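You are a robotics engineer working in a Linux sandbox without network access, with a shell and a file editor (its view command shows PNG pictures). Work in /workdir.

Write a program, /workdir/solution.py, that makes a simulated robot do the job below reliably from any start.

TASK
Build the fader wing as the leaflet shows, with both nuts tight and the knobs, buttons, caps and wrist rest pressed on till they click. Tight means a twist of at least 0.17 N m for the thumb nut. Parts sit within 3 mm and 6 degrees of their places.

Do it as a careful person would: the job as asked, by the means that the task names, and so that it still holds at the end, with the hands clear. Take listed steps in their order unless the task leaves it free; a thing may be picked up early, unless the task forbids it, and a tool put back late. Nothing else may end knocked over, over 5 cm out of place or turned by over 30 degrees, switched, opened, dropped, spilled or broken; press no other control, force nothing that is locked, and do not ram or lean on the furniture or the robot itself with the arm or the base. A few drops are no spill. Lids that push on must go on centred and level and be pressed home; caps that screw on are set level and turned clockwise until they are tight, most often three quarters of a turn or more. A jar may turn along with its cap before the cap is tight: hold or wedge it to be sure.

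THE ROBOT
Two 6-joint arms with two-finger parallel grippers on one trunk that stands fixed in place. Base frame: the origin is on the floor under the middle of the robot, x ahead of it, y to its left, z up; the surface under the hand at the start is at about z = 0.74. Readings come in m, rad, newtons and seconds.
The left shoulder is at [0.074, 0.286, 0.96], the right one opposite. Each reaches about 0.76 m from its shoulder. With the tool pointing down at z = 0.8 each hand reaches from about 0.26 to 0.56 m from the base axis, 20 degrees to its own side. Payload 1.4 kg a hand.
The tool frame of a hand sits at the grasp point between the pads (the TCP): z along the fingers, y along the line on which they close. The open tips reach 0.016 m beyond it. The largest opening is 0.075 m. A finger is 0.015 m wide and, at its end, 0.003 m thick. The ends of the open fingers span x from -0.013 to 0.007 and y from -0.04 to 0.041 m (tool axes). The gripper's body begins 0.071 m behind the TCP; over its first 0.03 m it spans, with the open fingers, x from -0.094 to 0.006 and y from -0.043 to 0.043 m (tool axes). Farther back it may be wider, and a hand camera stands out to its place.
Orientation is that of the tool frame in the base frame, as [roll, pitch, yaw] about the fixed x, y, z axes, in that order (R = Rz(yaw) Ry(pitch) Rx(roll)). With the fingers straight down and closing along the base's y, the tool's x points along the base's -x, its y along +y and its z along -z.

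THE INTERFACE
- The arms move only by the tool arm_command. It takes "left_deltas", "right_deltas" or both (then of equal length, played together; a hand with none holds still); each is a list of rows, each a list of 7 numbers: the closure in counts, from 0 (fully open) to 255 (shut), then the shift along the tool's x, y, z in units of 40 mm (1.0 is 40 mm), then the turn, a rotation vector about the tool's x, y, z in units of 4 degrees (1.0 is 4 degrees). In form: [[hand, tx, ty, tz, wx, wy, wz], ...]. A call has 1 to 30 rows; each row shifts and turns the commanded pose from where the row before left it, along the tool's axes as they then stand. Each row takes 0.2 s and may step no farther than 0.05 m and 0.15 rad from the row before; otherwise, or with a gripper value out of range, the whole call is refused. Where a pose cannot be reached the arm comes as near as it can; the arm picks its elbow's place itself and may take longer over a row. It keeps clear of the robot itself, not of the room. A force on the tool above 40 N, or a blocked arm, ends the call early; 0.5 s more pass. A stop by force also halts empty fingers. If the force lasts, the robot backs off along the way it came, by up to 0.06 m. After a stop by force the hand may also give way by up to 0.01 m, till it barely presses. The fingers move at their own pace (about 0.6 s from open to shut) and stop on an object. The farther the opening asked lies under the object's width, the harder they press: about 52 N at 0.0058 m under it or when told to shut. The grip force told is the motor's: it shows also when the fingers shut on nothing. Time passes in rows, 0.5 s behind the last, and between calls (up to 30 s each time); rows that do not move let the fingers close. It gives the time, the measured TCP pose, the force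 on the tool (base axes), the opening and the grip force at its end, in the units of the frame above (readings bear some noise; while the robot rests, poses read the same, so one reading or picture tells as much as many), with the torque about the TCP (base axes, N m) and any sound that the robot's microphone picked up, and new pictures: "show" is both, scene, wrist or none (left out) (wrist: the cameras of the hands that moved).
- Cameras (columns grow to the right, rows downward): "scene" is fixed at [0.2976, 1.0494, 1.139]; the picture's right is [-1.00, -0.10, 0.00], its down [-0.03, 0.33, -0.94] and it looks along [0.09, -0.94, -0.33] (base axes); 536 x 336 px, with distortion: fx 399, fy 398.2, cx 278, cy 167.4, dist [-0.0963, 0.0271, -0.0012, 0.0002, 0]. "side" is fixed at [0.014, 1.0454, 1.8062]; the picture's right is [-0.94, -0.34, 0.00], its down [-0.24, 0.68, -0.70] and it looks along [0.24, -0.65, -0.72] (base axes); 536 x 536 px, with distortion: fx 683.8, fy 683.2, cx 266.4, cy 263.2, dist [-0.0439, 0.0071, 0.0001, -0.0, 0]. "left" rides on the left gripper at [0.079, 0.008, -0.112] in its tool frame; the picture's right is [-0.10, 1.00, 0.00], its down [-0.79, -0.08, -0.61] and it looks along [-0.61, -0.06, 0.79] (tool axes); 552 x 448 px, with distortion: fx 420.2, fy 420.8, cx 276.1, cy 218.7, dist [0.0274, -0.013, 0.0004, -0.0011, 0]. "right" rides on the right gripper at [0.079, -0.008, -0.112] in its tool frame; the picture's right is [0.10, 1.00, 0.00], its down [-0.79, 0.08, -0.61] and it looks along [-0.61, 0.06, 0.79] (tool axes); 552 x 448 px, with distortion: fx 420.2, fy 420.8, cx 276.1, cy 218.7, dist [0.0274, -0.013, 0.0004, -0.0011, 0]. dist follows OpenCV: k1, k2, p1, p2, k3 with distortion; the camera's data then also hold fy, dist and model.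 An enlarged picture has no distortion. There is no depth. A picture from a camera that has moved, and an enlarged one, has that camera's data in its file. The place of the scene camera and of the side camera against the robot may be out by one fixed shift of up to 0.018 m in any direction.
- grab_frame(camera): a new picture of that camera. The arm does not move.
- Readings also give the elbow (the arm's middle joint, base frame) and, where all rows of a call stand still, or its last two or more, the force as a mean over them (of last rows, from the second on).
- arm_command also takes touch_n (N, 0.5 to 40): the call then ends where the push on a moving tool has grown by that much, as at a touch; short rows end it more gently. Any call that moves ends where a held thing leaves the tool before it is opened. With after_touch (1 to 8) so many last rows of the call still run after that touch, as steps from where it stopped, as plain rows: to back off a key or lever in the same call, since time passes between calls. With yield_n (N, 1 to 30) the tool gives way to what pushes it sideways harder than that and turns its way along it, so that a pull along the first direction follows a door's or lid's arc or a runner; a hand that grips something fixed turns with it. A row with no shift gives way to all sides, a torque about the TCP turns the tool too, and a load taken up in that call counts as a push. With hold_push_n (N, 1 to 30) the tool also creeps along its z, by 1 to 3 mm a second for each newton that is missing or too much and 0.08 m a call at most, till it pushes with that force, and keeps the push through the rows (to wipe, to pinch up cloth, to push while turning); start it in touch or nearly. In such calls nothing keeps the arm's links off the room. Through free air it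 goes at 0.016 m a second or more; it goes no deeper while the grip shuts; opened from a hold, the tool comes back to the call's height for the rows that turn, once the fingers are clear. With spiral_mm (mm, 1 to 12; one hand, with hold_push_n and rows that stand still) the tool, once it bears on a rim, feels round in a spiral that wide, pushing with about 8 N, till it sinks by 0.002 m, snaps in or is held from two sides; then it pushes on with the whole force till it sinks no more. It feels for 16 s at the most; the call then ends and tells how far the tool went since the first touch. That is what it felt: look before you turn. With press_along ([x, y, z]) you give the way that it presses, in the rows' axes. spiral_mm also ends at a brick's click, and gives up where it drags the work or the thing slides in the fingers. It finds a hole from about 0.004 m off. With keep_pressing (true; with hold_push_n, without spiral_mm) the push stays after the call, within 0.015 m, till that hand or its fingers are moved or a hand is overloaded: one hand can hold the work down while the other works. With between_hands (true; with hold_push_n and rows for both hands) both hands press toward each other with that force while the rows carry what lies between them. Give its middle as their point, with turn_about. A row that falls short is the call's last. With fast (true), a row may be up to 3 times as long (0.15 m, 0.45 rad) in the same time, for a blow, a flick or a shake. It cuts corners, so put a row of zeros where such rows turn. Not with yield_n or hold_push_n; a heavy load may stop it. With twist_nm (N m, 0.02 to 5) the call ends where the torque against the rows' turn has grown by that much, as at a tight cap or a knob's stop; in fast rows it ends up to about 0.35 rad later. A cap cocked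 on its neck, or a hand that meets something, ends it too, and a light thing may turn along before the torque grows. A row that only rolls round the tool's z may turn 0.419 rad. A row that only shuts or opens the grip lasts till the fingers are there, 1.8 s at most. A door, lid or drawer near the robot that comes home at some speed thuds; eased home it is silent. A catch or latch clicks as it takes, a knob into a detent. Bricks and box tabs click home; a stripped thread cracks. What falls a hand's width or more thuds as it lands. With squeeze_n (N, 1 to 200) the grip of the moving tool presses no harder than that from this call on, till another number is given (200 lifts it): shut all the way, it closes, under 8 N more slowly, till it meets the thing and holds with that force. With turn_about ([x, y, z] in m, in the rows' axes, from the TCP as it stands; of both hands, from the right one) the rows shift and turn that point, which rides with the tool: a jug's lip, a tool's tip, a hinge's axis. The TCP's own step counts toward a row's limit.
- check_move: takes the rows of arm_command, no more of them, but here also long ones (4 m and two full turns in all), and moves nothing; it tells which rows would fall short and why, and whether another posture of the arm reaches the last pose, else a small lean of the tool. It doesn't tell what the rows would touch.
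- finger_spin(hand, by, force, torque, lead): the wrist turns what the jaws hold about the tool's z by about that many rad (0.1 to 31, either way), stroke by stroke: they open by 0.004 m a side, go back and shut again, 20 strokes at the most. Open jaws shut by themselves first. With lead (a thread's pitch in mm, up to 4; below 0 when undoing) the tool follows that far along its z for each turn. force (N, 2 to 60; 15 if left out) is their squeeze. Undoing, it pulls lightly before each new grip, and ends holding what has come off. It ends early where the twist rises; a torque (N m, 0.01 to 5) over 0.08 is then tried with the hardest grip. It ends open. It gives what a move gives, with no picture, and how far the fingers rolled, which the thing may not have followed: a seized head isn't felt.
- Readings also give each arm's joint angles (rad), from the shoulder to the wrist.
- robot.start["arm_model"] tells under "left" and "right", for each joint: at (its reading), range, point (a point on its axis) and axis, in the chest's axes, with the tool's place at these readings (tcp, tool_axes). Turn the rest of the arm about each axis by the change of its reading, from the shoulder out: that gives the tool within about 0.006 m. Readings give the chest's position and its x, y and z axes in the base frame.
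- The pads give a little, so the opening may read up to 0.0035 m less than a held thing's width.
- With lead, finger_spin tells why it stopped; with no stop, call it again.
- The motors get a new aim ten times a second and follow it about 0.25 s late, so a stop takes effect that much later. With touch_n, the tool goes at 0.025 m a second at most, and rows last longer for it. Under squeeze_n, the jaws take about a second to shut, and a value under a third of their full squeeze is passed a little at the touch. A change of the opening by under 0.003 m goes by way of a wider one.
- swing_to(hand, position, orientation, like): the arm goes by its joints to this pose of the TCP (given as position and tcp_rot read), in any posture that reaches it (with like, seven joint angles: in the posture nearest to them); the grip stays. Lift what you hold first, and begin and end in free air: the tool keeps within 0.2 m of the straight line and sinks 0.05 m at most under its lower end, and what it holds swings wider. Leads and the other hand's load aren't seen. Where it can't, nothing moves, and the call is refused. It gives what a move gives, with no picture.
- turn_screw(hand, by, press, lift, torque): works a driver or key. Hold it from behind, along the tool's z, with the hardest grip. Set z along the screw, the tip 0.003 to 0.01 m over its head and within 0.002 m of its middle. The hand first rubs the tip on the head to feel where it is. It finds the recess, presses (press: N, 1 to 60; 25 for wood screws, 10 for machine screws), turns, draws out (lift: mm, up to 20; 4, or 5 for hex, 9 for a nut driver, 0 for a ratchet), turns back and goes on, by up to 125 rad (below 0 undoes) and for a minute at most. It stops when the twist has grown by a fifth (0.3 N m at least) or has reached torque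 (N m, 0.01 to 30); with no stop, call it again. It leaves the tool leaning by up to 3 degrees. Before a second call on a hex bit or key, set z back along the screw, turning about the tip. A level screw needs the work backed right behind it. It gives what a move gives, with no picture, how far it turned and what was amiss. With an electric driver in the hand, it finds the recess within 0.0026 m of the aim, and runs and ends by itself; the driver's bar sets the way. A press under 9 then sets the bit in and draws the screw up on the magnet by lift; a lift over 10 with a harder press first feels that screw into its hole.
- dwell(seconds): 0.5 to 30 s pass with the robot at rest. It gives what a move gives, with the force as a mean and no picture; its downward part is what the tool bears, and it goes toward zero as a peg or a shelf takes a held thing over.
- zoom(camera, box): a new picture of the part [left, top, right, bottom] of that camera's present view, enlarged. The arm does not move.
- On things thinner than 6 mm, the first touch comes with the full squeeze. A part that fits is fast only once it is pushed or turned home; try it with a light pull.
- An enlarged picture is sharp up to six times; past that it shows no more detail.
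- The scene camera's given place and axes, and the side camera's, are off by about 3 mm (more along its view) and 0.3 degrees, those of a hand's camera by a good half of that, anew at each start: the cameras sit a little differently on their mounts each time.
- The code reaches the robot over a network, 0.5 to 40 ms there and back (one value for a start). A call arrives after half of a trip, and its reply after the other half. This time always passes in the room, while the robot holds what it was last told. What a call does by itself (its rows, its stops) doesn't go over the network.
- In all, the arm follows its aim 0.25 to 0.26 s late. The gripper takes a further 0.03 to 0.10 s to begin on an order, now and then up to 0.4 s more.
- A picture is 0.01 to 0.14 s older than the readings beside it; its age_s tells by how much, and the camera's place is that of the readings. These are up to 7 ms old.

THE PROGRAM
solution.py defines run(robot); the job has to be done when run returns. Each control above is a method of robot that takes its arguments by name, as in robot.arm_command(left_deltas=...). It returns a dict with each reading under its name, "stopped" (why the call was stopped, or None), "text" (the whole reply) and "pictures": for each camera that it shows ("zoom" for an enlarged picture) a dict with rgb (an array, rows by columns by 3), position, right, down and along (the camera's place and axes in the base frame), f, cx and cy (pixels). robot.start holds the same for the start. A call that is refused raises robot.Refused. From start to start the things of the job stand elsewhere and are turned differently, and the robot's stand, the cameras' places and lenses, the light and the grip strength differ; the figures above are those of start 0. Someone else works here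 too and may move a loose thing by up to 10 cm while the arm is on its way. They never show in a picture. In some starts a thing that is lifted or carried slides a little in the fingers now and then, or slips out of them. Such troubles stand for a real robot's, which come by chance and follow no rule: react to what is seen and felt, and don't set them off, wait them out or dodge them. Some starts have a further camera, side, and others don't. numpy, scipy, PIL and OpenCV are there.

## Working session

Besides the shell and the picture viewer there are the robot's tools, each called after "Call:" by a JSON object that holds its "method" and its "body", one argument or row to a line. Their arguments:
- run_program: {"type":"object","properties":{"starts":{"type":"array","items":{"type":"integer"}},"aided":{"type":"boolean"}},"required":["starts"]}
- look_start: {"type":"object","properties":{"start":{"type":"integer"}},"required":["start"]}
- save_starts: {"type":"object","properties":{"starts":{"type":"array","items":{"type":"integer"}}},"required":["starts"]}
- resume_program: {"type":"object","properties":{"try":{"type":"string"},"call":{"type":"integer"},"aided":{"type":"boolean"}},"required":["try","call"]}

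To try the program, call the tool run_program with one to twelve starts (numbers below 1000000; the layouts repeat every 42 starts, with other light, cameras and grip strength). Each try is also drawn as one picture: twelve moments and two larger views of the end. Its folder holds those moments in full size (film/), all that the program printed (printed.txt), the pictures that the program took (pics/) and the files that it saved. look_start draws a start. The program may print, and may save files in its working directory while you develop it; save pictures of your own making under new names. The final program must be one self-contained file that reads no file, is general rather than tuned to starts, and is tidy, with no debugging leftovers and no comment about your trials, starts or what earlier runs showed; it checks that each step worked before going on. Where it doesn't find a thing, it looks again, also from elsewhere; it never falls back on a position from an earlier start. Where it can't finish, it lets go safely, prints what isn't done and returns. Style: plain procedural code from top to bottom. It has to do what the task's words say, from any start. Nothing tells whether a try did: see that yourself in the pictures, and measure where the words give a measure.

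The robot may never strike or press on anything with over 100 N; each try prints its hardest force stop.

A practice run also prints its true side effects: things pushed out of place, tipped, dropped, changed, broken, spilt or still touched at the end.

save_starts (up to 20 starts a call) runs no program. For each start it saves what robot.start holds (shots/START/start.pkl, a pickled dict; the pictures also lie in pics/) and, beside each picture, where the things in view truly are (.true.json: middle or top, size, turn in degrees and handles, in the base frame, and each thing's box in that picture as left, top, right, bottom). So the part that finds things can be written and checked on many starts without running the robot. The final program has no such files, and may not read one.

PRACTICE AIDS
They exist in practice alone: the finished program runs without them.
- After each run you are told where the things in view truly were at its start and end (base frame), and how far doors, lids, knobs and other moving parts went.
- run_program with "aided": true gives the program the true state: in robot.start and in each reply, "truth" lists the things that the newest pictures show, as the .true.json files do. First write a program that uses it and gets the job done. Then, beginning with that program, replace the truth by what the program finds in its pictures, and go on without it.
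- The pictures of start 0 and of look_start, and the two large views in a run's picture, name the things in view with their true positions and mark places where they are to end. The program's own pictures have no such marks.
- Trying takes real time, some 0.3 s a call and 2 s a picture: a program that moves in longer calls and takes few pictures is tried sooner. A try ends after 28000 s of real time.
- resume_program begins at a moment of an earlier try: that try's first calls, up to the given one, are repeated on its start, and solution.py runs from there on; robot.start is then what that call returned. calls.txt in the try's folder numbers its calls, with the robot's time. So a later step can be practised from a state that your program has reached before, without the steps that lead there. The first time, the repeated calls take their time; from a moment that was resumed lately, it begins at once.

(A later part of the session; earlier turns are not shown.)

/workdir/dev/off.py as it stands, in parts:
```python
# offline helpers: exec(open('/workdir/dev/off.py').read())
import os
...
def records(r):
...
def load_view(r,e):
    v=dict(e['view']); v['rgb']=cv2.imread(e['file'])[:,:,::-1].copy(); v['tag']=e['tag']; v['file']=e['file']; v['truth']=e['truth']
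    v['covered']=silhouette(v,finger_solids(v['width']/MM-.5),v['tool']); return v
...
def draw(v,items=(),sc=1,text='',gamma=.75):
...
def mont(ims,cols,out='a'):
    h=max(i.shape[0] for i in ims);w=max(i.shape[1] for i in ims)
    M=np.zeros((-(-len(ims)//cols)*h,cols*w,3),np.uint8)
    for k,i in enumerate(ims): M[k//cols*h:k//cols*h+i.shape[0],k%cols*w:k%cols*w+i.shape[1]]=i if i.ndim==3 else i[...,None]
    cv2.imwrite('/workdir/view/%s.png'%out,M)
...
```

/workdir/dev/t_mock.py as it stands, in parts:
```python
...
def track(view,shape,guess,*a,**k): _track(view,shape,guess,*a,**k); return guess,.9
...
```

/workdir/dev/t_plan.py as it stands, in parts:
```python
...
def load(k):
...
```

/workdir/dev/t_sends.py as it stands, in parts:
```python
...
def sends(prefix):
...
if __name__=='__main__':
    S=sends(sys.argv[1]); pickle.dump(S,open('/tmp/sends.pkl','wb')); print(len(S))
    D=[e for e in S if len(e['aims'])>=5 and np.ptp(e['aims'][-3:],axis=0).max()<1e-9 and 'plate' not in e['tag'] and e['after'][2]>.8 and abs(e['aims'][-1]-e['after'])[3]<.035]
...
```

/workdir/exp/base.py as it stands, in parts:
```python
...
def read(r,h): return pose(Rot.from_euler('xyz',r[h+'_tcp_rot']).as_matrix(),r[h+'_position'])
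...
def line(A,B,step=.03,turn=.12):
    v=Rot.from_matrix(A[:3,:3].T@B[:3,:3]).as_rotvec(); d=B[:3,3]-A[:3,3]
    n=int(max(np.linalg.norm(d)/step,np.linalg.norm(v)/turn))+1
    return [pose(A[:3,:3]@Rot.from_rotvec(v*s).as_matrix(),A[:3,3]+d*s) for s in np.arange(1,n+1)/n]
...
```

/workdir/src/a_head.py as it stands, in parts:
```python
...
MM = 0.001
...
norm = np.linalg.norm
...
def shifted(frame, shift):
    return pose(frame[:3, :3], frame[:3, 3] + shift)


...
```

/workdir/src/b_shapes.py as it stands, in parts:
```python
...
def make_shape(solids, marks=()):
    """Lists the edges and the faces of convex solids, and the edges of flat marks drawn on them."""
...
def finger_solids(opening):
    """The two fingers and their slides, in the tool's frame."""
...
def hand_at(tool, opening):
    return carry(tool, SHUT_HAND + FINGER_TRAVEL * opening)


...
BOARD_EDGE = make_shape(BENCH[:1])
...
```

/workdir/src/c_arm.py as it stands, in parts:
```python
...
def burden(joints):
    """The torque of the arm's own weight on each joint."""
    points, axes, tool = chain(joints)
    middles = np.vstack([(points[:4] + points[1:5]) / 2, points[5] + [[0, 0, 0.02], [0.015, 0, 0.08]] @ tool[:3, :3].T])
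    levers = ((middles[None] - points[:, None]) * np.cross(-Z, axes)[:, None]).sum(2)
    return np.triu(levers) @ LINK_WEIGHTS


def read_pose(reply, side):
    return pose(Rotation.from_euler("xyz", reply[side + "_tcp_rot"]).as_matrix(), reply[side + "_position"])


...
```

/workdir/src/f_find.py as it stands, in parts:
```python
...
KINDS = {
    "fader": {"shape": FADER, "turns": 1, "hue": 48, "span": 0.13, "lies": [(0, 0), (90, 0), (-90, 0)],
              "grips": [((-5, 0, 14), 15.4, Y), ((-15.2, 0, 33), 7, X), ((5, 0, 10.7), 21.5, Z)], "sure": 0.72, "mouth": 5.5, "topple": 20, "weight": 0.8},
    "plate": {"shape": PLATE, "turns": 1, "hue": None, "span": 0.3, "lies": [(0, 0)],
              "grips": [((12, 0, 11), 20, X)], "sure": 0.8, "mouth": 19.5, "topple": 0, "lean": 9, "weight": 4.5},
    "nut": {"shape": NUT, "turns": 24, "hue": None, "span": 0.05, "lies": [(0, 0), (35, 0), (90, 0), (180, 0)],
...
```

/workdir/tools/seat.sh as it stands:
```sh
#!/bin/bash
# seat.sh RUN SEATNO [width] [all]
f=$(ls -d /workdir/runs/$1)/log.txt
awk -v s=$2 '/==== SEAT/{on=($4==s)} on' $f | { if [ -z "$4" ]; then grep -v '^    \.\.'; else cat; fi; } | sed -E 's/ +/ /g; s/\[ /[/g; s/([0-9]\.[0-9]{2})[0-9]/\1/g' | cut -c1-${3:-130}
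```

View /workdir/view/a.png

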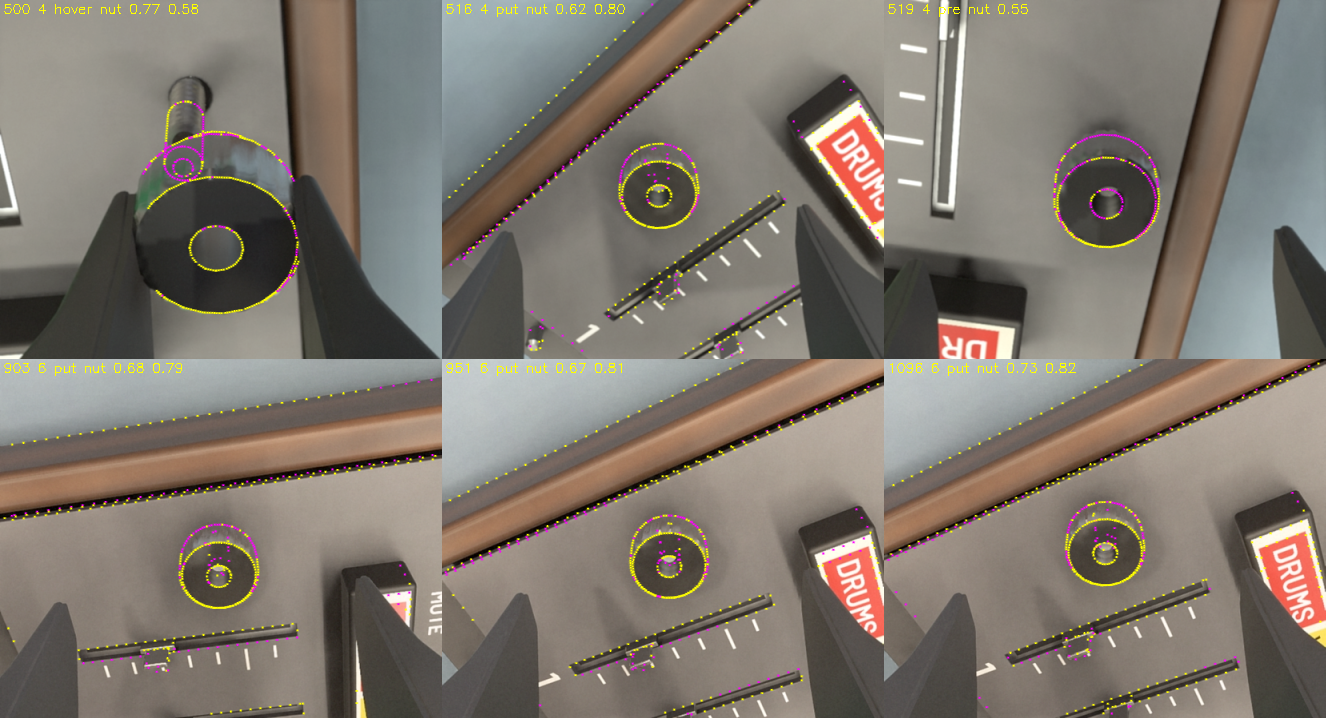

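```bash
cd /workdir && for k in 4 6; do for s in 5 6; do tools/seat.sh 020_start$k $s | grep -E "inspect" | awk '{printf "%s ",$6}'; echo; done; done; for a in "6 7" "6 8" "4 9" "4 10" "0 9" "11 19"; do set -- $a; echo "== $a"; tools/seat.sh 020_start$1 $2 | grep -E "MOVE|held|stem|lowered|inspect|grip" | awk '{ if($2=="MOVE") printf "\n%s\n",$0; else if($2=="lowered") printf "L%s,%s,%s | ",$3,$4,$5; else if($2=="grip") printf "%s %s; ",$1,$3; else printf "%s%s%s%s,%s,%s ",($2=="held"?$1:""),substr($2,1,1),$3,$4,$5,$6}' | cut -c1-620 | head -5; done
```

```text
6.1 5.8 6.3 6.2 4.8 
4.8 4.6 5.9 4.9 
4.1 3.7 5.4 4.1 4.5 
5.1 5.5 5. 6.3 
== 6 7

[1351] MOVE button left seat_goals 0.10 [281.5 -46. 749.1] z [0. -0. -1.]
[1359] 1.19; [1363]h1.00[-0.6,0.7,-0.4 s0.55[-0.3,-0.6,-0. L[-0.7,0.1,3.6 | [1381]h1.00[0.1,0.,-0.1 s0.72[-0.3,-0.7,-0. L[-0.3,-0.6,4.9 | [1402]h1.00[0.,-0.,-0. s0.75[-0.4,-0.7,-0. L[-0.4,-0.1,4.4 | [1422]h0.85[-0.,-0.,0. s0.65[-0.3,-0.7,-0. L[-0.7,1.4,3.7 | [1445]h1.00[0.,0.,-0. s0.68[-0.4,-0.7,-0. L[0.1,-0.1,4.7 | [1459]h1.00[0.1,0.,-0.1 s0.67[-0.4,-0.4,-0. L[-1.2,0.2,3. | [1477]h1.00[-0.1,-0.,0.1 [1479]h1.00[0.,0.,-0. 
[1482] MOVE button left seat_goals 0.09 [374.2 476.7 749.1] z [-0. 0. -1.]
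[1492] 1.21; [1496]h1.00[-0.5,0.7,-0. s0.68[-0.3,-0.7,-0. L[-1.,-0.5,3.3 | [1509]h1.00[-0.,0.,0. s0.68[-0.3,-0.6,-0. L[-2.3,0.9,2.5 | [1521]h1.00[0.,-0.,-0. s0.66[-0.4,-0.7,-0. L[-1.4,-0.2,4.5 | [1533]h0.99[-0.1,-0.,0.1 s0.65[-0.4,-0.7,-0. L[2.4,0.,4.5 | [1547]h1.00[0.1,0.,-0.1 s0.63[-0.4,-0.7,-0. L[-1.3,0.3,4.3 | [1564]h1.00[-0.1,-0.,0.1 s0.68[-0.4,-0.7,-0. L[-1.9,-0.4,2.1 | i0.98[-0.1,0.1,-1.7 
== 6 8

[1589] MOVE button left seat_goals 0.79 [260.6 137.3 740.1] z [0. 0. -1.]
[1596] 1.24; [1600]h1.00[-0.4,0.7,-0.1 s0.63[-0.2,-0.6,-0. L[-1.6,-1.,4.1 | [1622]h0.90[0.3,0.1,-0.3 s0.63[-0.3,-0.6,-0. L[-1.7,0.9,2.6 | [1645]h1.00[-0.2,-0.,0.2 s0.66[-0.4,-0.6,-0. L[-1.,-0.4,4.9 | [1656]h1.00[-0.,0.,-0. s0.66[-0.4,-0.6,-0. L[-1.4,-0.1,2.6 | [1678]h1.00[-0.,0.,0. s0.66[-0.4,-0.7,-0. L[-1.7,0.4,4.2 | [1690]h0.87[0.1,0.,-0.1 s0.55[-0.3,-0.5,-0. L[-2.1,-0.,2.6 | [1705]h0.99[-0.1,-0.,0.1 [1707]h1.00[-0.,-0.,0.1 
[1711] MOVE button left seat_goals 0.10 [374.2 476.7 749.1] z [-0. 0. -1.]
[1719] 1.08; [1723]h1.00[-0.6,0.7,0.3 s0.70[-0.3,-0.6,-0. L[-1.5,-0.4,4.4 | [1746]h0.98[0.1,0.,-0.1 s0.60[-0.4,-0.5,-0. L[-2.2,1.9,3.3 | [1771]h1.00[-0.6,-0.,0.2 s0.64[-0.3,-0.7,-0. L[-0.8,-0.5,4.5 | [1793]h1.00[-0.,-0.,0. s0.59[-0.3,-0.6,-0. L[2.4,1.4,4.6 | [1808]h1.00[-0.,0.,0. s0.58[-0.3,-0.6,-0. L[-1.2,1.4,4.3 | [1835]h0.89[-0.,-0.,0. s0.65[-0.4,-0.7,-0. L[-2.5,0.3,2.8 | [1856]h1.00[0.,0.,0. [1858]h0.97[0.5,0.1,1.1 
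== 4 9

[1072] MOVE button right board_goals 1.17 [593.6 -187.2 749. ] z [0.4 0.2 -0.9]
[1083] 0.66; [1085]h0.95[-1.8,0.3,0.1 [1087]h1.00[0.1,0.,-0.2 
[1090] MOVE button left seat_goals 0.17 [312.1 19. 749.1] z [0. 0. -1.]
[1100] 0.65; [1104]h0.80[-1.,-0.6,-0.6 s0.65[0.1,-0.4,-0. L[-0.5,1.8,2.6 | [1122]h0.87[0.1,0.,-0.2 s0.61[-0.,-0.5,-0. L[-0.6,-0.9,3.8 | [1137]h0.94[0.1,-0.,-0.1 s0.63[0.,-0.4,-0. L[-0.5,-0.2,4.4 | [1160]h0.93[0.,0.,-0. s0.62[0.,-0.4,-0. L[-0.7,2.,2.6 | [1177]h0.97[-0.,-0.,0. s0.61[0.,-0.3,-0. L[-0.6,-0.2,4.4 | [1190]h0.95[-0.,-0.,0. s0.66[0.1,-0.4,-0. L[-0.6,1.4,0. | i0.85[0.1,0.1,-0.9 
== 4 10

[1212] MOVE button right board_goals 2.37 [633.6 -95.5 740.1] z [0.4 0.6 -0.7]
[1223] 0.14; [1225]h0.99[-2.,0.5,0.9 [1228]h1.00[0.,-0.,-0.1 
[1233] MOVE button left seat_goals 0.30 [310.9 19. 749.1] z [-0. 0. -1.]
[1248] 0.45; [1252]h0.99[-0.4,-0.6,-0.2 s0.64[0.1,-0.3,-0. L[-2.2,-0.6,4.6 | [1270]h0.93[0.,0.,-0. s0.65[-0.,-0.5,-0. L[-1.1,2.7,2.5 | [1301]h1.00[0.,-0.,-0. s0.64[0.,-0.3,-0. L[-1.7,0.7,4.3 | [1323]h1.00[0.,0.,-0. s0.72[0.,-0.3,-0. L[-0.7,1.9,2.4 | i0.83[0.,0.1,-0.8 
== 0 9

[1229] MOVE button left seat_goals 1.02 [216.7 152.5 740.1] z [0. -0.4 -0.9]

[1230] MOVE button right board_goals 0.28 [390.8 -287.6 740.1] z [0. -0. -1.]
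[1248] 5.67; 
== 11 19

[1804] MOVE wrist rest left seat_goals 0.28 [321.6 454.1 749.1] z [-0. -0. -1.]
[1812] 0.90; [1817]h0.98[0.5,0.6,0.2 L[-0.1,1.3,3.4 | [1827]h0.98[0.3,0.,0. L[-1.3,0.5,3.1 | [1841]h0.98[-0.2,0.,0. L[-1.7,0.6,2.7 | [1863]h0.96[0.,0.,0. L[-1.9,0.3,2.6 | [1875]h0.98[0.,0.,0. L[-1.2,1.2,2.2 | [1892]h0.97[0.,0.,0.2 L[-1.4,0.2,2.1 | [1902]h0.97[-0.1,0.,-0.1 [1905]h0.97[-0.1,-0.,0.1 
[1908] MOVE wrist rest left seat_goals 0.29 [381.7 446.7 749.1] z [0. -0. -1.]
[1915] 0.70; [1920]h0.97[-0.2,0.6,0.1 L[-0.2,0.4,2.4 | [1934]h0.98[-0.1,0.,0.1 L[-1.9,0.8,2.7 | [1956]h0.96[-0.1,0.,0. L[-1.6,1.,2.7 | [1969]h0.98[-0.1,0.,0. L[-2.1,0.3,2.3 | [1982]h0.98[0.,0.,0. L[1.4,-0.5,2.4 | [1993]h0.98[0.,0.,0. L[-2.7,0.5,2.5 | [2007]h0.98[0.,0.,0. [2010]h0.98[-0.1,0.,0.1 
```

```bash
cd /workdir && cat > /tmp/a.py <<'EOF'
exec(open('/workdir/dev/off.py').read())
S=pickle.load(open('/tmp/sends.pkl','rb'))
D=[e for e in S if len(e['aims'])==3 and np.ptp(e['aims'],axis=0).max()>1e-6 and 'plate' not in e['tag'] and 'nut' not in e['tag'] and not(e['run'][-1] in '5' and e['n']>160)]
W,H=330,300; img=np.full((2*H,4*W,3),255,np.uint8)
def plot(k,P,title,xr=100,yr=50):
    ox,oy=k%4*W,k//4*H
    for t in range(-100,101,20): cv2.line(img,(ox+int(W/2+t*W/2/xr),oy),(ox+int(W/2+t*W/2/xr),oy+H),(220 if t else 120,)*3)
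    for t in range(-50,51,10): cv2.line(img,(ox,oy+int(H/2-t*H/2/yr)),(ox+W,oy+int(H/2-t*H/2/yr)),(220 if t else 120,)*3)
    for x,y,c in P:
        if abs(x)<xr and abs(y)<yr: cv2.circle(img,(ox+int(W/2+x*W/2/xr),oy+int(H/2-y*H/2/yr)),1,(int(255*(1-c)),0,int(255*c)),-1)
    cv2.putText(img,title,(ox+4,oy+14),0,.5,(0,0,0))
for k,j in enumerate((1,3,4,5)):
    plot(k,[((e['aims'][0,j]-e['aims'][1,j])*1000,(e['after'][j]-e['before'][j])*1000,np.clip((burden(e['after'])[1]-7)/5,0,1)) for e in D if abs(e['aims'][0,j]-e['aims'][1,j])>1e-6],'nudge J%d'%(j+1))
D2=[e for e in S if len(e['aims'])==4 and np.ptp(e['aims'],axis=0)[[0,2,3,4,5]].max()<1e-9 and 'plate' not in e['tag']]
plot(4,[((e['aims'][-1,1]-e['before'][1])*1000,(e['after'][1]-e['before'][1])*1000,np.clip((burden(e['after'])[1]-7)/5,0,1)) for e in D2],'dip J2')
for k,j in enumerate((2,3)): plot(5+k,[((e['aims'][0,1]-e['aims'][1,1])*1000,(e['after'][j]-e['before'][j])*1000,np.clip((burden(e['after'])[1]-7)/5,0,1)) for e in D if abs(e['aims'][0,j]-e['aims'][1,j])<1e-6],'J%d by J2 nudge'%(j+1))
cv2.imwrite('view/a.png',img)
EOF
python /tmp/a.py
```

```text
(no output)
```

View /workdir/view/a.png

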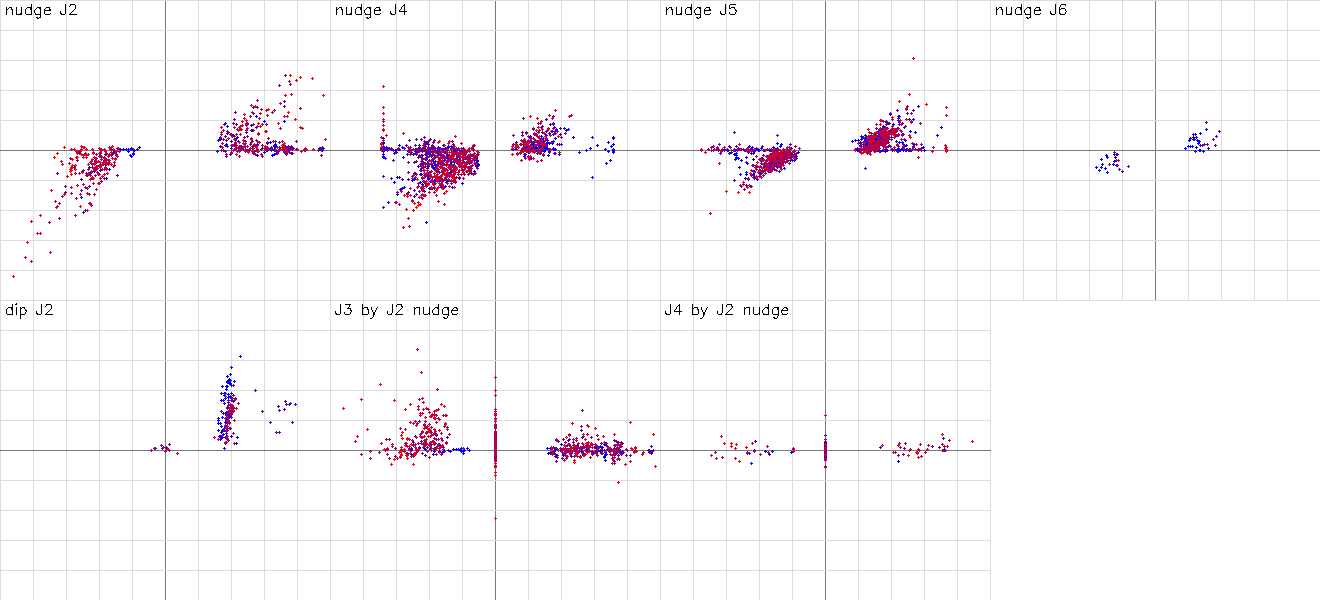

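```bash
cd /workdir && cat > /tmp/a.py <<'EOF'
exec(open('/workdir/dev/off.py').read())
for k in (0,2,4,11):
    R=records('020_start%d'%k); last=-99
    for e in R:
        if e['kind']=='call' and e['name']=='arm_command' and "robot's body" in e['r']['text']:
            if e['n']-last>3 or e['n']%10==0:
                side='left' if 'left hand' in e['r']['text'] else 'right'; T=read_pose(e['r'],side); P=hand_at(T,e['r'][side+'_gripper_width'])
                print(k,e['n'],side,T[:3,3]*1000,'z',T[:3,2],'x',T[:3,0],[(int(z*1000),int(P[(P[:,2]>z)&(P[:,2]<z+.03),0].min(initial=9)*1000)) for z in np.arange(.77,.98,.03)], 'w',e['r'][side+'_gripper_width'])
            last=e['n']
EOF
python /tmp/a.py; grep -B1 "would fall short" runs/020_start0/log.txt | grep -E "MOVE|short" | sed -E 's/.*(short by [0-9.]+).*/ \1/' | cut -c1-100 | paste - - | head; tools/seat.sh 020_start0 7 | cut -c1-100;  tools/seat.sh 020_start0 10 | cut -c1-100
```

```text
0 1193 left [207.5 149.4 859.7] z [-0.1  0.4 -0.9] x [-0.1  0.9  0.5] [(770, 9000), (800, 9000), (830, 171), (860, 161), (890, 155), (920, 156), (950, 193)] w 0.0607
2 292 left [297.6  32.9 789.2] z [ 0.3  0.  -0.9] x [-0.9 -0.  -0.3] [(770, 286), (800, 275), (830, 176), (860, 156), (890, 190), (920, 240), (950, 317)] w 0.015
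2 300 left [299.3  31.9 785.8] z [ 0.3  0.  -0.9] x [-0.9 -0.  -0.3] [(770, 286), (800, 275), (830, 174), (860, 158), (890, 192), (920, 242), (950, 240)] w 0.015
2 310 left [298.8  31.4 785.7] z [ 0.3  0.  -0.9] x [-0.9 -0.  -0.3] [(770, 285), (800, 275), (830, 174), (860, 157), (890, 191), (920, 242), (950, 240)] w 0.015
11 1179 left [ 251.7 -102.2  769.5] z [ 0.1 -0.1 -1. ] x [-0.8  0.6 -0.1] [(770, 226), (800, 217), (830, 212), (860, 148), (890, 163), (920, 271), (950, 226)] w 0.0231
11 1730 right [ 250.3 -206.3  757.3] z [-0.  0. -1.] x [-1.   0.1  0. ] [(770, 238), (800, 237), (830, 237), (860, 146), (890, 171), (920, 9000), (950, 259)] w 0.0315
[1175] MOVE button left seat_goals 0.021 [214.  154.3 740.1] z [-0. -0. -1.]	 short by 0.004
[1176] MOVE button left seat_goals 0.344 [214.  154.3 740.1] z [-0.   0.2 -1. ]	 short by 0.003
[1190] MOVE button left seat_goals 0.288 [216.7 152.5 740.1] z [ 0.  -0.2 -1. ]	 short by 0.05
[1229] MOVE button left seat_goals 1.028 [216.7 152.5 740.1] z [ 0.  -0.4 -0.9]	 short by 0.005
 short by 0.041	[1391] MOVE button right board_goals 0.546 [219.1 146.7 740.1] z [ 0.   0.2 -1. ]
 short by 0.021	[1394] MOVE button right board_goals 0.846 [219.1 146.7 740.1] z [-0.  0. -1.]
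 short by 0.024	[1584] MOVE cap left seat_goals 0.653 [216.1 -86.8 740. ] z [-0.1  0.1 -1. ]
 short by 0.019	
[1175] ==== SEAT 7 button t 1733.00 cpu 66.70 wall 1501.67 MB 181
[1175] MOVE button left seat_goals 0.02 [214. 154.3 740.1] z [-0. -0. -1.]
[1176] !! check_move {'left hand would fall short': "row 6, 7 (row 6: the arm would meet the robot's
[1176] MOVE button left seat_goals 0.34 [214. 154.3 740.1] z [-0. 0.2 -1. ]
[1177] !! check_move {'left hand would fall short': "row 6, 7 (row 6: the arm would meet the robot's
[1177] MOVE button left seat_goals 0.34 [214. 154.3 740.1] z [-0.2 -0. -1. ]
[1180] locate button 1.01 [2.7 -1.8 0.5 0. 0. 1.6] sag -0.45 tilt 0
[1188] grip 10.23 opening 34.00 width 33.70 16.00
[1190] MOVE button left seat_goals 0.28 [216.7 152.5 740.1] z [0. -0.2 -1. ]
[1191] !! check_move {'left hand would fall short': "row 7 (row 7: the arm would meet the robot's bo
[1191] MOVE button left seat_goals 0.68 [216.7 152.5 740.1] z [-0. 0.4 -0.9]
[1193] !! arm_command {'stopped': "stopped in row 19 (left hand): the arm was blocked (arm near the 
[1194] FAILED button
[1387] ==== SEAT 10 button t 2021.10 cpu 75.54 wall 1770.40 MB 181
[1387] MOVE button left seat_goals 2.08 [216.7 152.5 740.1] z [-0.2 -0. -1. ]
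[1390] locate button 1.05 [2.4 -5.8 0.1 0.1 -0. -65.3] sag -0.12 tilt 0
[1391] !! check_move {'left hand would fall short': "row 6, 7 (row 6: the arm would meet the robot's
[1391] MOVE button right board_goals 0.54 [219.1 146.7 740.1] z [0. 0.2 -1. ]
[1394] !! check_move {'right hand would fall short': "row 6, 7 (row 6: the arm would meet the robot'
[1394] MOVE button right board_goals 0.84 [219.1 146.7 740.1] z [-0. 0. -1.]
[1395] !! check_move {'right hand would fall short': "row 6, 7 (row 6: the arm would meet the robot'
[1395] MOVE button left seat_goals 2.34 [219.1 146.7 740.1] z [-0.1 0. -1. ]
[1398] locate button 0.52 [13.3 -0. 7.4 -1226.6 -1198.4 1227.1] sag 0.47 tilt 90
[1398] MOVE button right board_goals 1.13 [545.7 -73.4 749.8] z [-0. 0.2 -1. ]
[1404] locate button 0.36 [2.4 17.6 -1.2 124.3 10.3 -51.4] sag 0.43 tilt 0
[1404] FAILED button
```

```bash
cd /workdir && for k in 0 2 4 5 6 11; do grep -E "^\[[0-9]+\] locate" runs/020_start$k/log.txt | sed -E 's/(red|green|blue|yellow|wrist) /\1/' | awk -v k=$k '{n++; if($4<0.72) s=s" "$1$3":"substr($4,1,4)} END{print k,n,s}'; done; python dev/show.py 4 .6 020_0:318,1398,1404,1235 020_4:1512,1602,1731 020_11:670,955
```

```text
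0 45  [318]fader:0.51 [1398]button:0.52 [1404]button:0.36 [1482]yellowknob:0.00 [1530]greenknob:0.60 [1644]cap:0.67 [1723]cap:0.40 [1733]cap:0.49
2 19 
4 38  [519]nut:0.55 [570]nut:0.58 [622]nut:0.58 [672]nut:0.62 [837]nut:0.58 [883]nut:0.60 [936]nut:0.58 [1621]greenknob:0.23
5 17  [2156]plate:0.54 [2177]plate:0.65
6 28  [635]fader:0.65 [646]fader:0.55 [656]fader:0.59 [659]fader:0.60 [668]fader:0.54 [671]fader:0.46 [906]nut:0.58 [954]nut:0.60 [1005]nut:0.61 [1052]nut:0.59 [1212]nut:0.56 [1257]nut:0.57 [1304]nut:0.69
11 67  [1024]button:0.70 [1107]button:0.00 [1491]blueknob:0.00 [1619]cap:0.39
```

View /workdir/view/a.png

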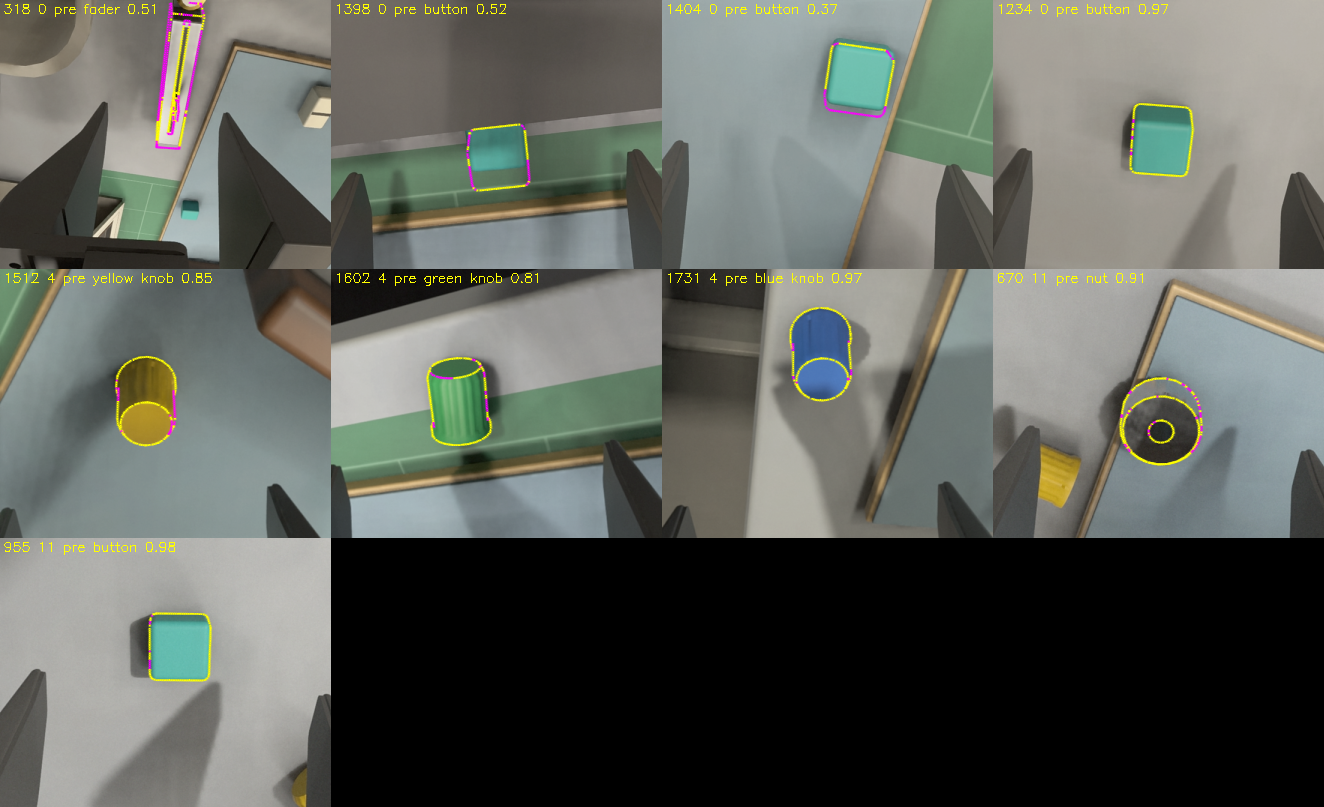

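```bash
cd /workdir && for k in 0 2 4 5 6 11; do for s in left right; do grep "fit_arm $s" runs/020_start$k/log.txt | tail -1 | sed -E 's/ +/ /g; s/\.[0-9]? / /g; s/.*fit_arm //' | cut -c1-130; done; done; cat > /tmp/a.py <<'EOF'
exec(open('/workdir/dev/off.py').read())
for k in (0,2,4,5,6,11):
    R=records('020_start%d'%k); V={e['n']:e for e in R if e['kind']=='view'}; out={'left':[],'right':[]}; seen=[]
    for f in R:
        if f['kind']=='fit' and f['tag'].startswith('pre') and f['pose'][2,3]<.77 and f['score']>.3:
            v=load_view(0,V[f['view']]); sh=KINDS[f['name']]['shape']; T=f['pose']; eye=v['camera'][:3,3]
            if any(norm(T[:3,3]-p)<.01 and s==v['side'] for p,s in seen): continue
            seen.append((T[:3,3],v['side']))
            T2,s=max((track(v,sh,shifted(T,(T[:3,3]-eye)*a),.002,(.03,.03,.03,.02,.02,.1),800) for a in(-.04,0,.04,.08)),key=lambda x:x[1])
            out[v['side']].append('%s(%d,%d)%+.0f'%(f['name'].split()[-1][0],T[0,3]*100,T[1,3]*100,(T2[2,3]-T[2,3])*1000))
    for s in out: print(k,s[0],' '.join(out[s]))
EOF
python /tmp/a.py
```

```text
left 11 [ -0 -10 2 -55 -14 20 -0 0 -0 -0 -17 -0 -0 -0 1 -0 0 0 -0 -2 ] 0.850
right 9 [ 16 -17 -0 35 49 19 23 1 -1 -6 -9 -1 -0 0 -2 0 1 -0 -0 -0 ] 0.650
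left 12 [ -0 -16 -0 -77 -31 25 -0 0 0 -6 -10 -0 1 -0 -0 -0 0 0 -0 -1.3] 0.878
right 9 [ -2 -2 -13 -7 -45 -7 22 -3 0 -10 -20 0 -1 -1 -4 1 0 -0 0 -0 ] 0.553
left 12 [ 0 -13 3 10 23 -51 0 0 -0 4 -8 0 1 0 1 1 0 -0 -0 -0.4] 0.648
right 10 [ -4 -11 -5 -22 4 -27 -10 -2 -0 -2 -13 -0 -0 2 -2 -0 -0 0 0 0 ] 0.614
left 12 [ -0 -11 4 22 14 -29 -0 0 -1 -4 -13 -0 0 -1 -2 -0 -0 0 -0 -0.6] 0.641
right 8 [ 3 -23 3 -56 9 14 -18 -2 0 -6 -9 -0 1 2 -2 0 0 0 0 0 ] 0.668
left 12 [ -0 -14 7 0 -7 -34 -0 0 -0 -1 -11 0 0 -1 0 2 1 0 -0 -0.3] 0.690
right 8 [ 28 -4 -8 17 56 -100 3 2 -1 -7 -17 -0 1 4 -5 1 0 -0 -0 -0 ] 0.616
left 12 [ -0 -17 -0 -17 -35 -14 -0 0 -1 -1 -6 0 -0 2 0 1 1 0 -0 -0.8] 0.649
right 10 [ 11 -17 -8 29 6 -34 12 4 -0 -6 -5 0 -0 1 -1 0 -0 -0 -0 -0 ] 0.684
0 l f(48,0)-0 f(32,0)-1 f(32,-1)-1 f(32,1)-3 p(43,45)+0 p(39,43)+0 n(28,-4)-1 b(21,15)+0 b(25,-20)-0 b(23,14)-2 k(21,-18)-0 k(32,-10)+0 k(55,7)-0 k(21,4)+0 c(33,-14)-0 c(38,-10)-0 c(21,-8)+1 c(29,-1)+0 r(24,45)-0
0 r f(47,-27)-1 f(48,-14)-1 f(58,-20)-14 n(31,-19)+0 b(39,-28)+0 b(54,-5)-14 k(32,-29)+1 c(49,-19)+0
2 l f(49,1)-0 f(32,2)-1 p(44,45)+0
2 r f(49,-10)-0 f(29,-26)+1
4 l f(51,0)-2 f(51,-5)-1 f(35,1)-1 f(35,-2)-1 p(47,44)+1 n(25,-8)-1 n(30,0)-0 b(37,-17)-1 b(23,-22)-1 k(25,9)+1 k(26,31)+1 k(26,30)+1 k(25,28)+1 k(24,-14)-0
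4 r f(52,-11)-0 f(39,-28)-0 n(48,-29)+0 b(59,-18)-0 b(63,-9)-0 k(57,-21)+1
5 l f(35,-7)-1 f(35,5)-1 f(51,10)-2 f(51,4)-2 p(46,54)+0 p(43,53)+0 p(44,49)+2
5 r f(25,-9)+2
6 l f(52,10)+1 f(52,5)-2 f(52,-5)+1 f(33,5)-0 f(38,23)-10 f(48,23)-12 f(41,20)+2 p(47,54)+0 p(41,53)+1 n(37,-6)+0 n(31,3)+0 b(28,-4)+0 b(37,47)-0 b(26,13)+0
6 r f(52,-13)+0 n(35,-18)+0
11 l f(52,1)-2 f(36,2)-1 f(52,-4)-3 p(47,45)+1 b(31,0)-0 b(33,1)+0 b(27,-9)-0 k(36,-1)+0 c(26,-20)-0 c(32,2)+0 c(33,2)-7 c(33,3)+0 r(32,45)-1 r(38,44)-1
11 r f(53,-9)-0 f(62,-16)+2 n(32,-20)+0 n(31,-21)+1 b(35,-29)+1 b(53,-28)+0 b(34,-29)+0 b(32,-29)+2 b(27,-9)+1 k(43,-22)+2 k(35,-22)+3 k(47,-24)+1 k(59,-22)+0 c(47,-14)+0 c(51,-19)+0 c(26,-20)+1
```

```bash
cd /workdir && cat > /tmp/a.py <<'EOF'
exec(open('/workdir/dev/off.py').read())
np.set_printoptions(precision=3)
R=records('020_start0')
for e in R:
    if e['n'] in(317,318,1403,1404):
        if e['kind']=='view': print(e['n'],'view',e['view']['joints'],e['view']['tool'][:3,3],e['file'])
        if e['kind']=='send': print(e['n'],'send',e['after'],e['reply']['right_joint angles'],e['reply']['right_position'],'\n',e['aims'][-5:-2])
        if e['kind']=='fit': print(e['pose'][:3,3])
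    if e['kind']=='part' and e['name'] in('button','fader'): print(e['name'],e['pose'][:3,3],e['score'])
    if e['kind']=='state' and e['n'] in (313,598,1387,1404): print(e['n'],e['world']['bench'][:3,3],e['world']['chassis'][:3,3])
EOF
python /tmp/a.py
```

```text
fader [0.486 0.009 0.749] 0.869277108433735
button [0.214 0.154 0.74 ] 1.05
fader [ 0.488 -0.145  0.749] 0.9112244897959184
button [ 0.548 -0.055  0.749] 1.0315950920245398
button [ 0.391 -0.288  0.74 ] 0.9209677419354839
button [ 0.254 -0.205  0.749] 1.05
fader [ 0.478 -0.279  0.74 ] 0.9286407766990292
fader [ 0.593 -0.2    0.74 ] 0.9718106995884774
313 [0.398 0.183 0.749] [0.402 0.182 0.749]
317 send [ 0.234  1.256  0.548  1.281 -0.17  -1.437] [0.234, 1.258, 0.0, 0.543, 1.285, 1.4, -1.438] [0.5803, -0.1911, 0.7983] 
 [[ 0.239  1.238  0.448  1.384 -0.182 -1.446]
 [ 0.239  1.221  0.537  1.313 -0.182 -1.446]
 [ 0.239  1.218  0.597  1.257 -0.182 -1.446]]
318 view [ 0.233  1.27   0.521  1.297 -0.171 -1.438] [ 0.594 -0.194  0.797] /workdir/runs/020_start0/pics/361_zoom.png
[ 0.587 -0.206  0.74 ]
598 [0.4   0.184 0.749] [0.402 0.182 0.749]
1387 [0.403 0.177 0.749] [0.402 0.182 0.749]
1403 send [ 0.279  1.06   0.993  1.04  -0.275  1.685] [0.279, 1.061, 0.0, 0.991, 1.042, 1.295, 1.684] [0.5272, -0.0752, 0.8071] 
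 [[ 0.287  1.059  0.92   1.122 -0.285  1.691]
 [ 0.287  1.071  0.947  1.083 -0.285  1.691]
 [ 0.287  1.085  0.969  1.046 -0.285  1.691]]
1404 view [ 0.279  1.055  1.002  1.037 -0.273  1.685] [ 0.541 -0.078  0.801] /workdir/runs/020_start0/pics/1471_zoom.png
[ 0.548 -0.056  0.749]
1404 [0.401 0.177 0.749] [0.402 0.182 0.749]
```

```bash
cd /workdir && cat > /tmp/a.py <<'EOF'
exec(open('/workdir/dev/off.py').read())
R=records('020_start0'); V={e['n']:e for e in R if e['kind']=='view'}; ims=[]
W=[e for e in R if e['kind']=='state'][3]['world']
for f in R:
    if f['kind']=='fit' and f['view'] in(318,1404):
        v=load_view(0,V[f['view']]); sh=KINDS[f['name']]['shape']; T=f['pose']; eye=v['camera'][:3,3]
        T2,s=max((track(v,sh,shifted(T,(T[:3,3]-eye)*a),.002,(.03,.03,.03,.02,.02,.1),800) for a in(-.04,0,.04,.08)),key=lambda x:x[1])
        print(v['f'],v['centre'],eye*1000,T[:3,3]*1000,T2[:3,3]*1000,s,open(v['file'].replace('.png','.json')).read()[:600])
        ims.append(draw(v,[(sh,T2),(BOARD_EDGE,W['bench']),(make_shape(finger_solids(v['width']/MM-2)),v['tool'])],1.1))
mont(ims,2)
EOF
python /tmp/a.py | tr -d ' \n' | cut -c1-1500
```

```text
470.0[268.4243.2][611.8-283.7899.][587.5-205.7739.8][584.3-200.3726.2]0.8271028037383178{"position":[0.5947,-0.2868,0.8951],"right":[-0.9789,-0.1984,-0.0494],"down":[-0.1696,0.6529,0.7382],"along":[-0.1142,0.731,-0.6728],"f":470.0,"cx":268.4,"cy":243.2,"age_s":0.052}1042.9[242.398.][526.-26.1926.1][548.1-55.7748.7][550.2-57.4734.5]0.9067796610169492{"position":[0.5095,-0.0316,0.9367],"right":[0.9645,0.261,0.0419],"down":[0.2271,-0.8994,0.3733],"along":[0.135,-0.3506,-0.9268],"f":1042.9,"cx":242.0,"cy":398.0,"age_s":0.028}
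```

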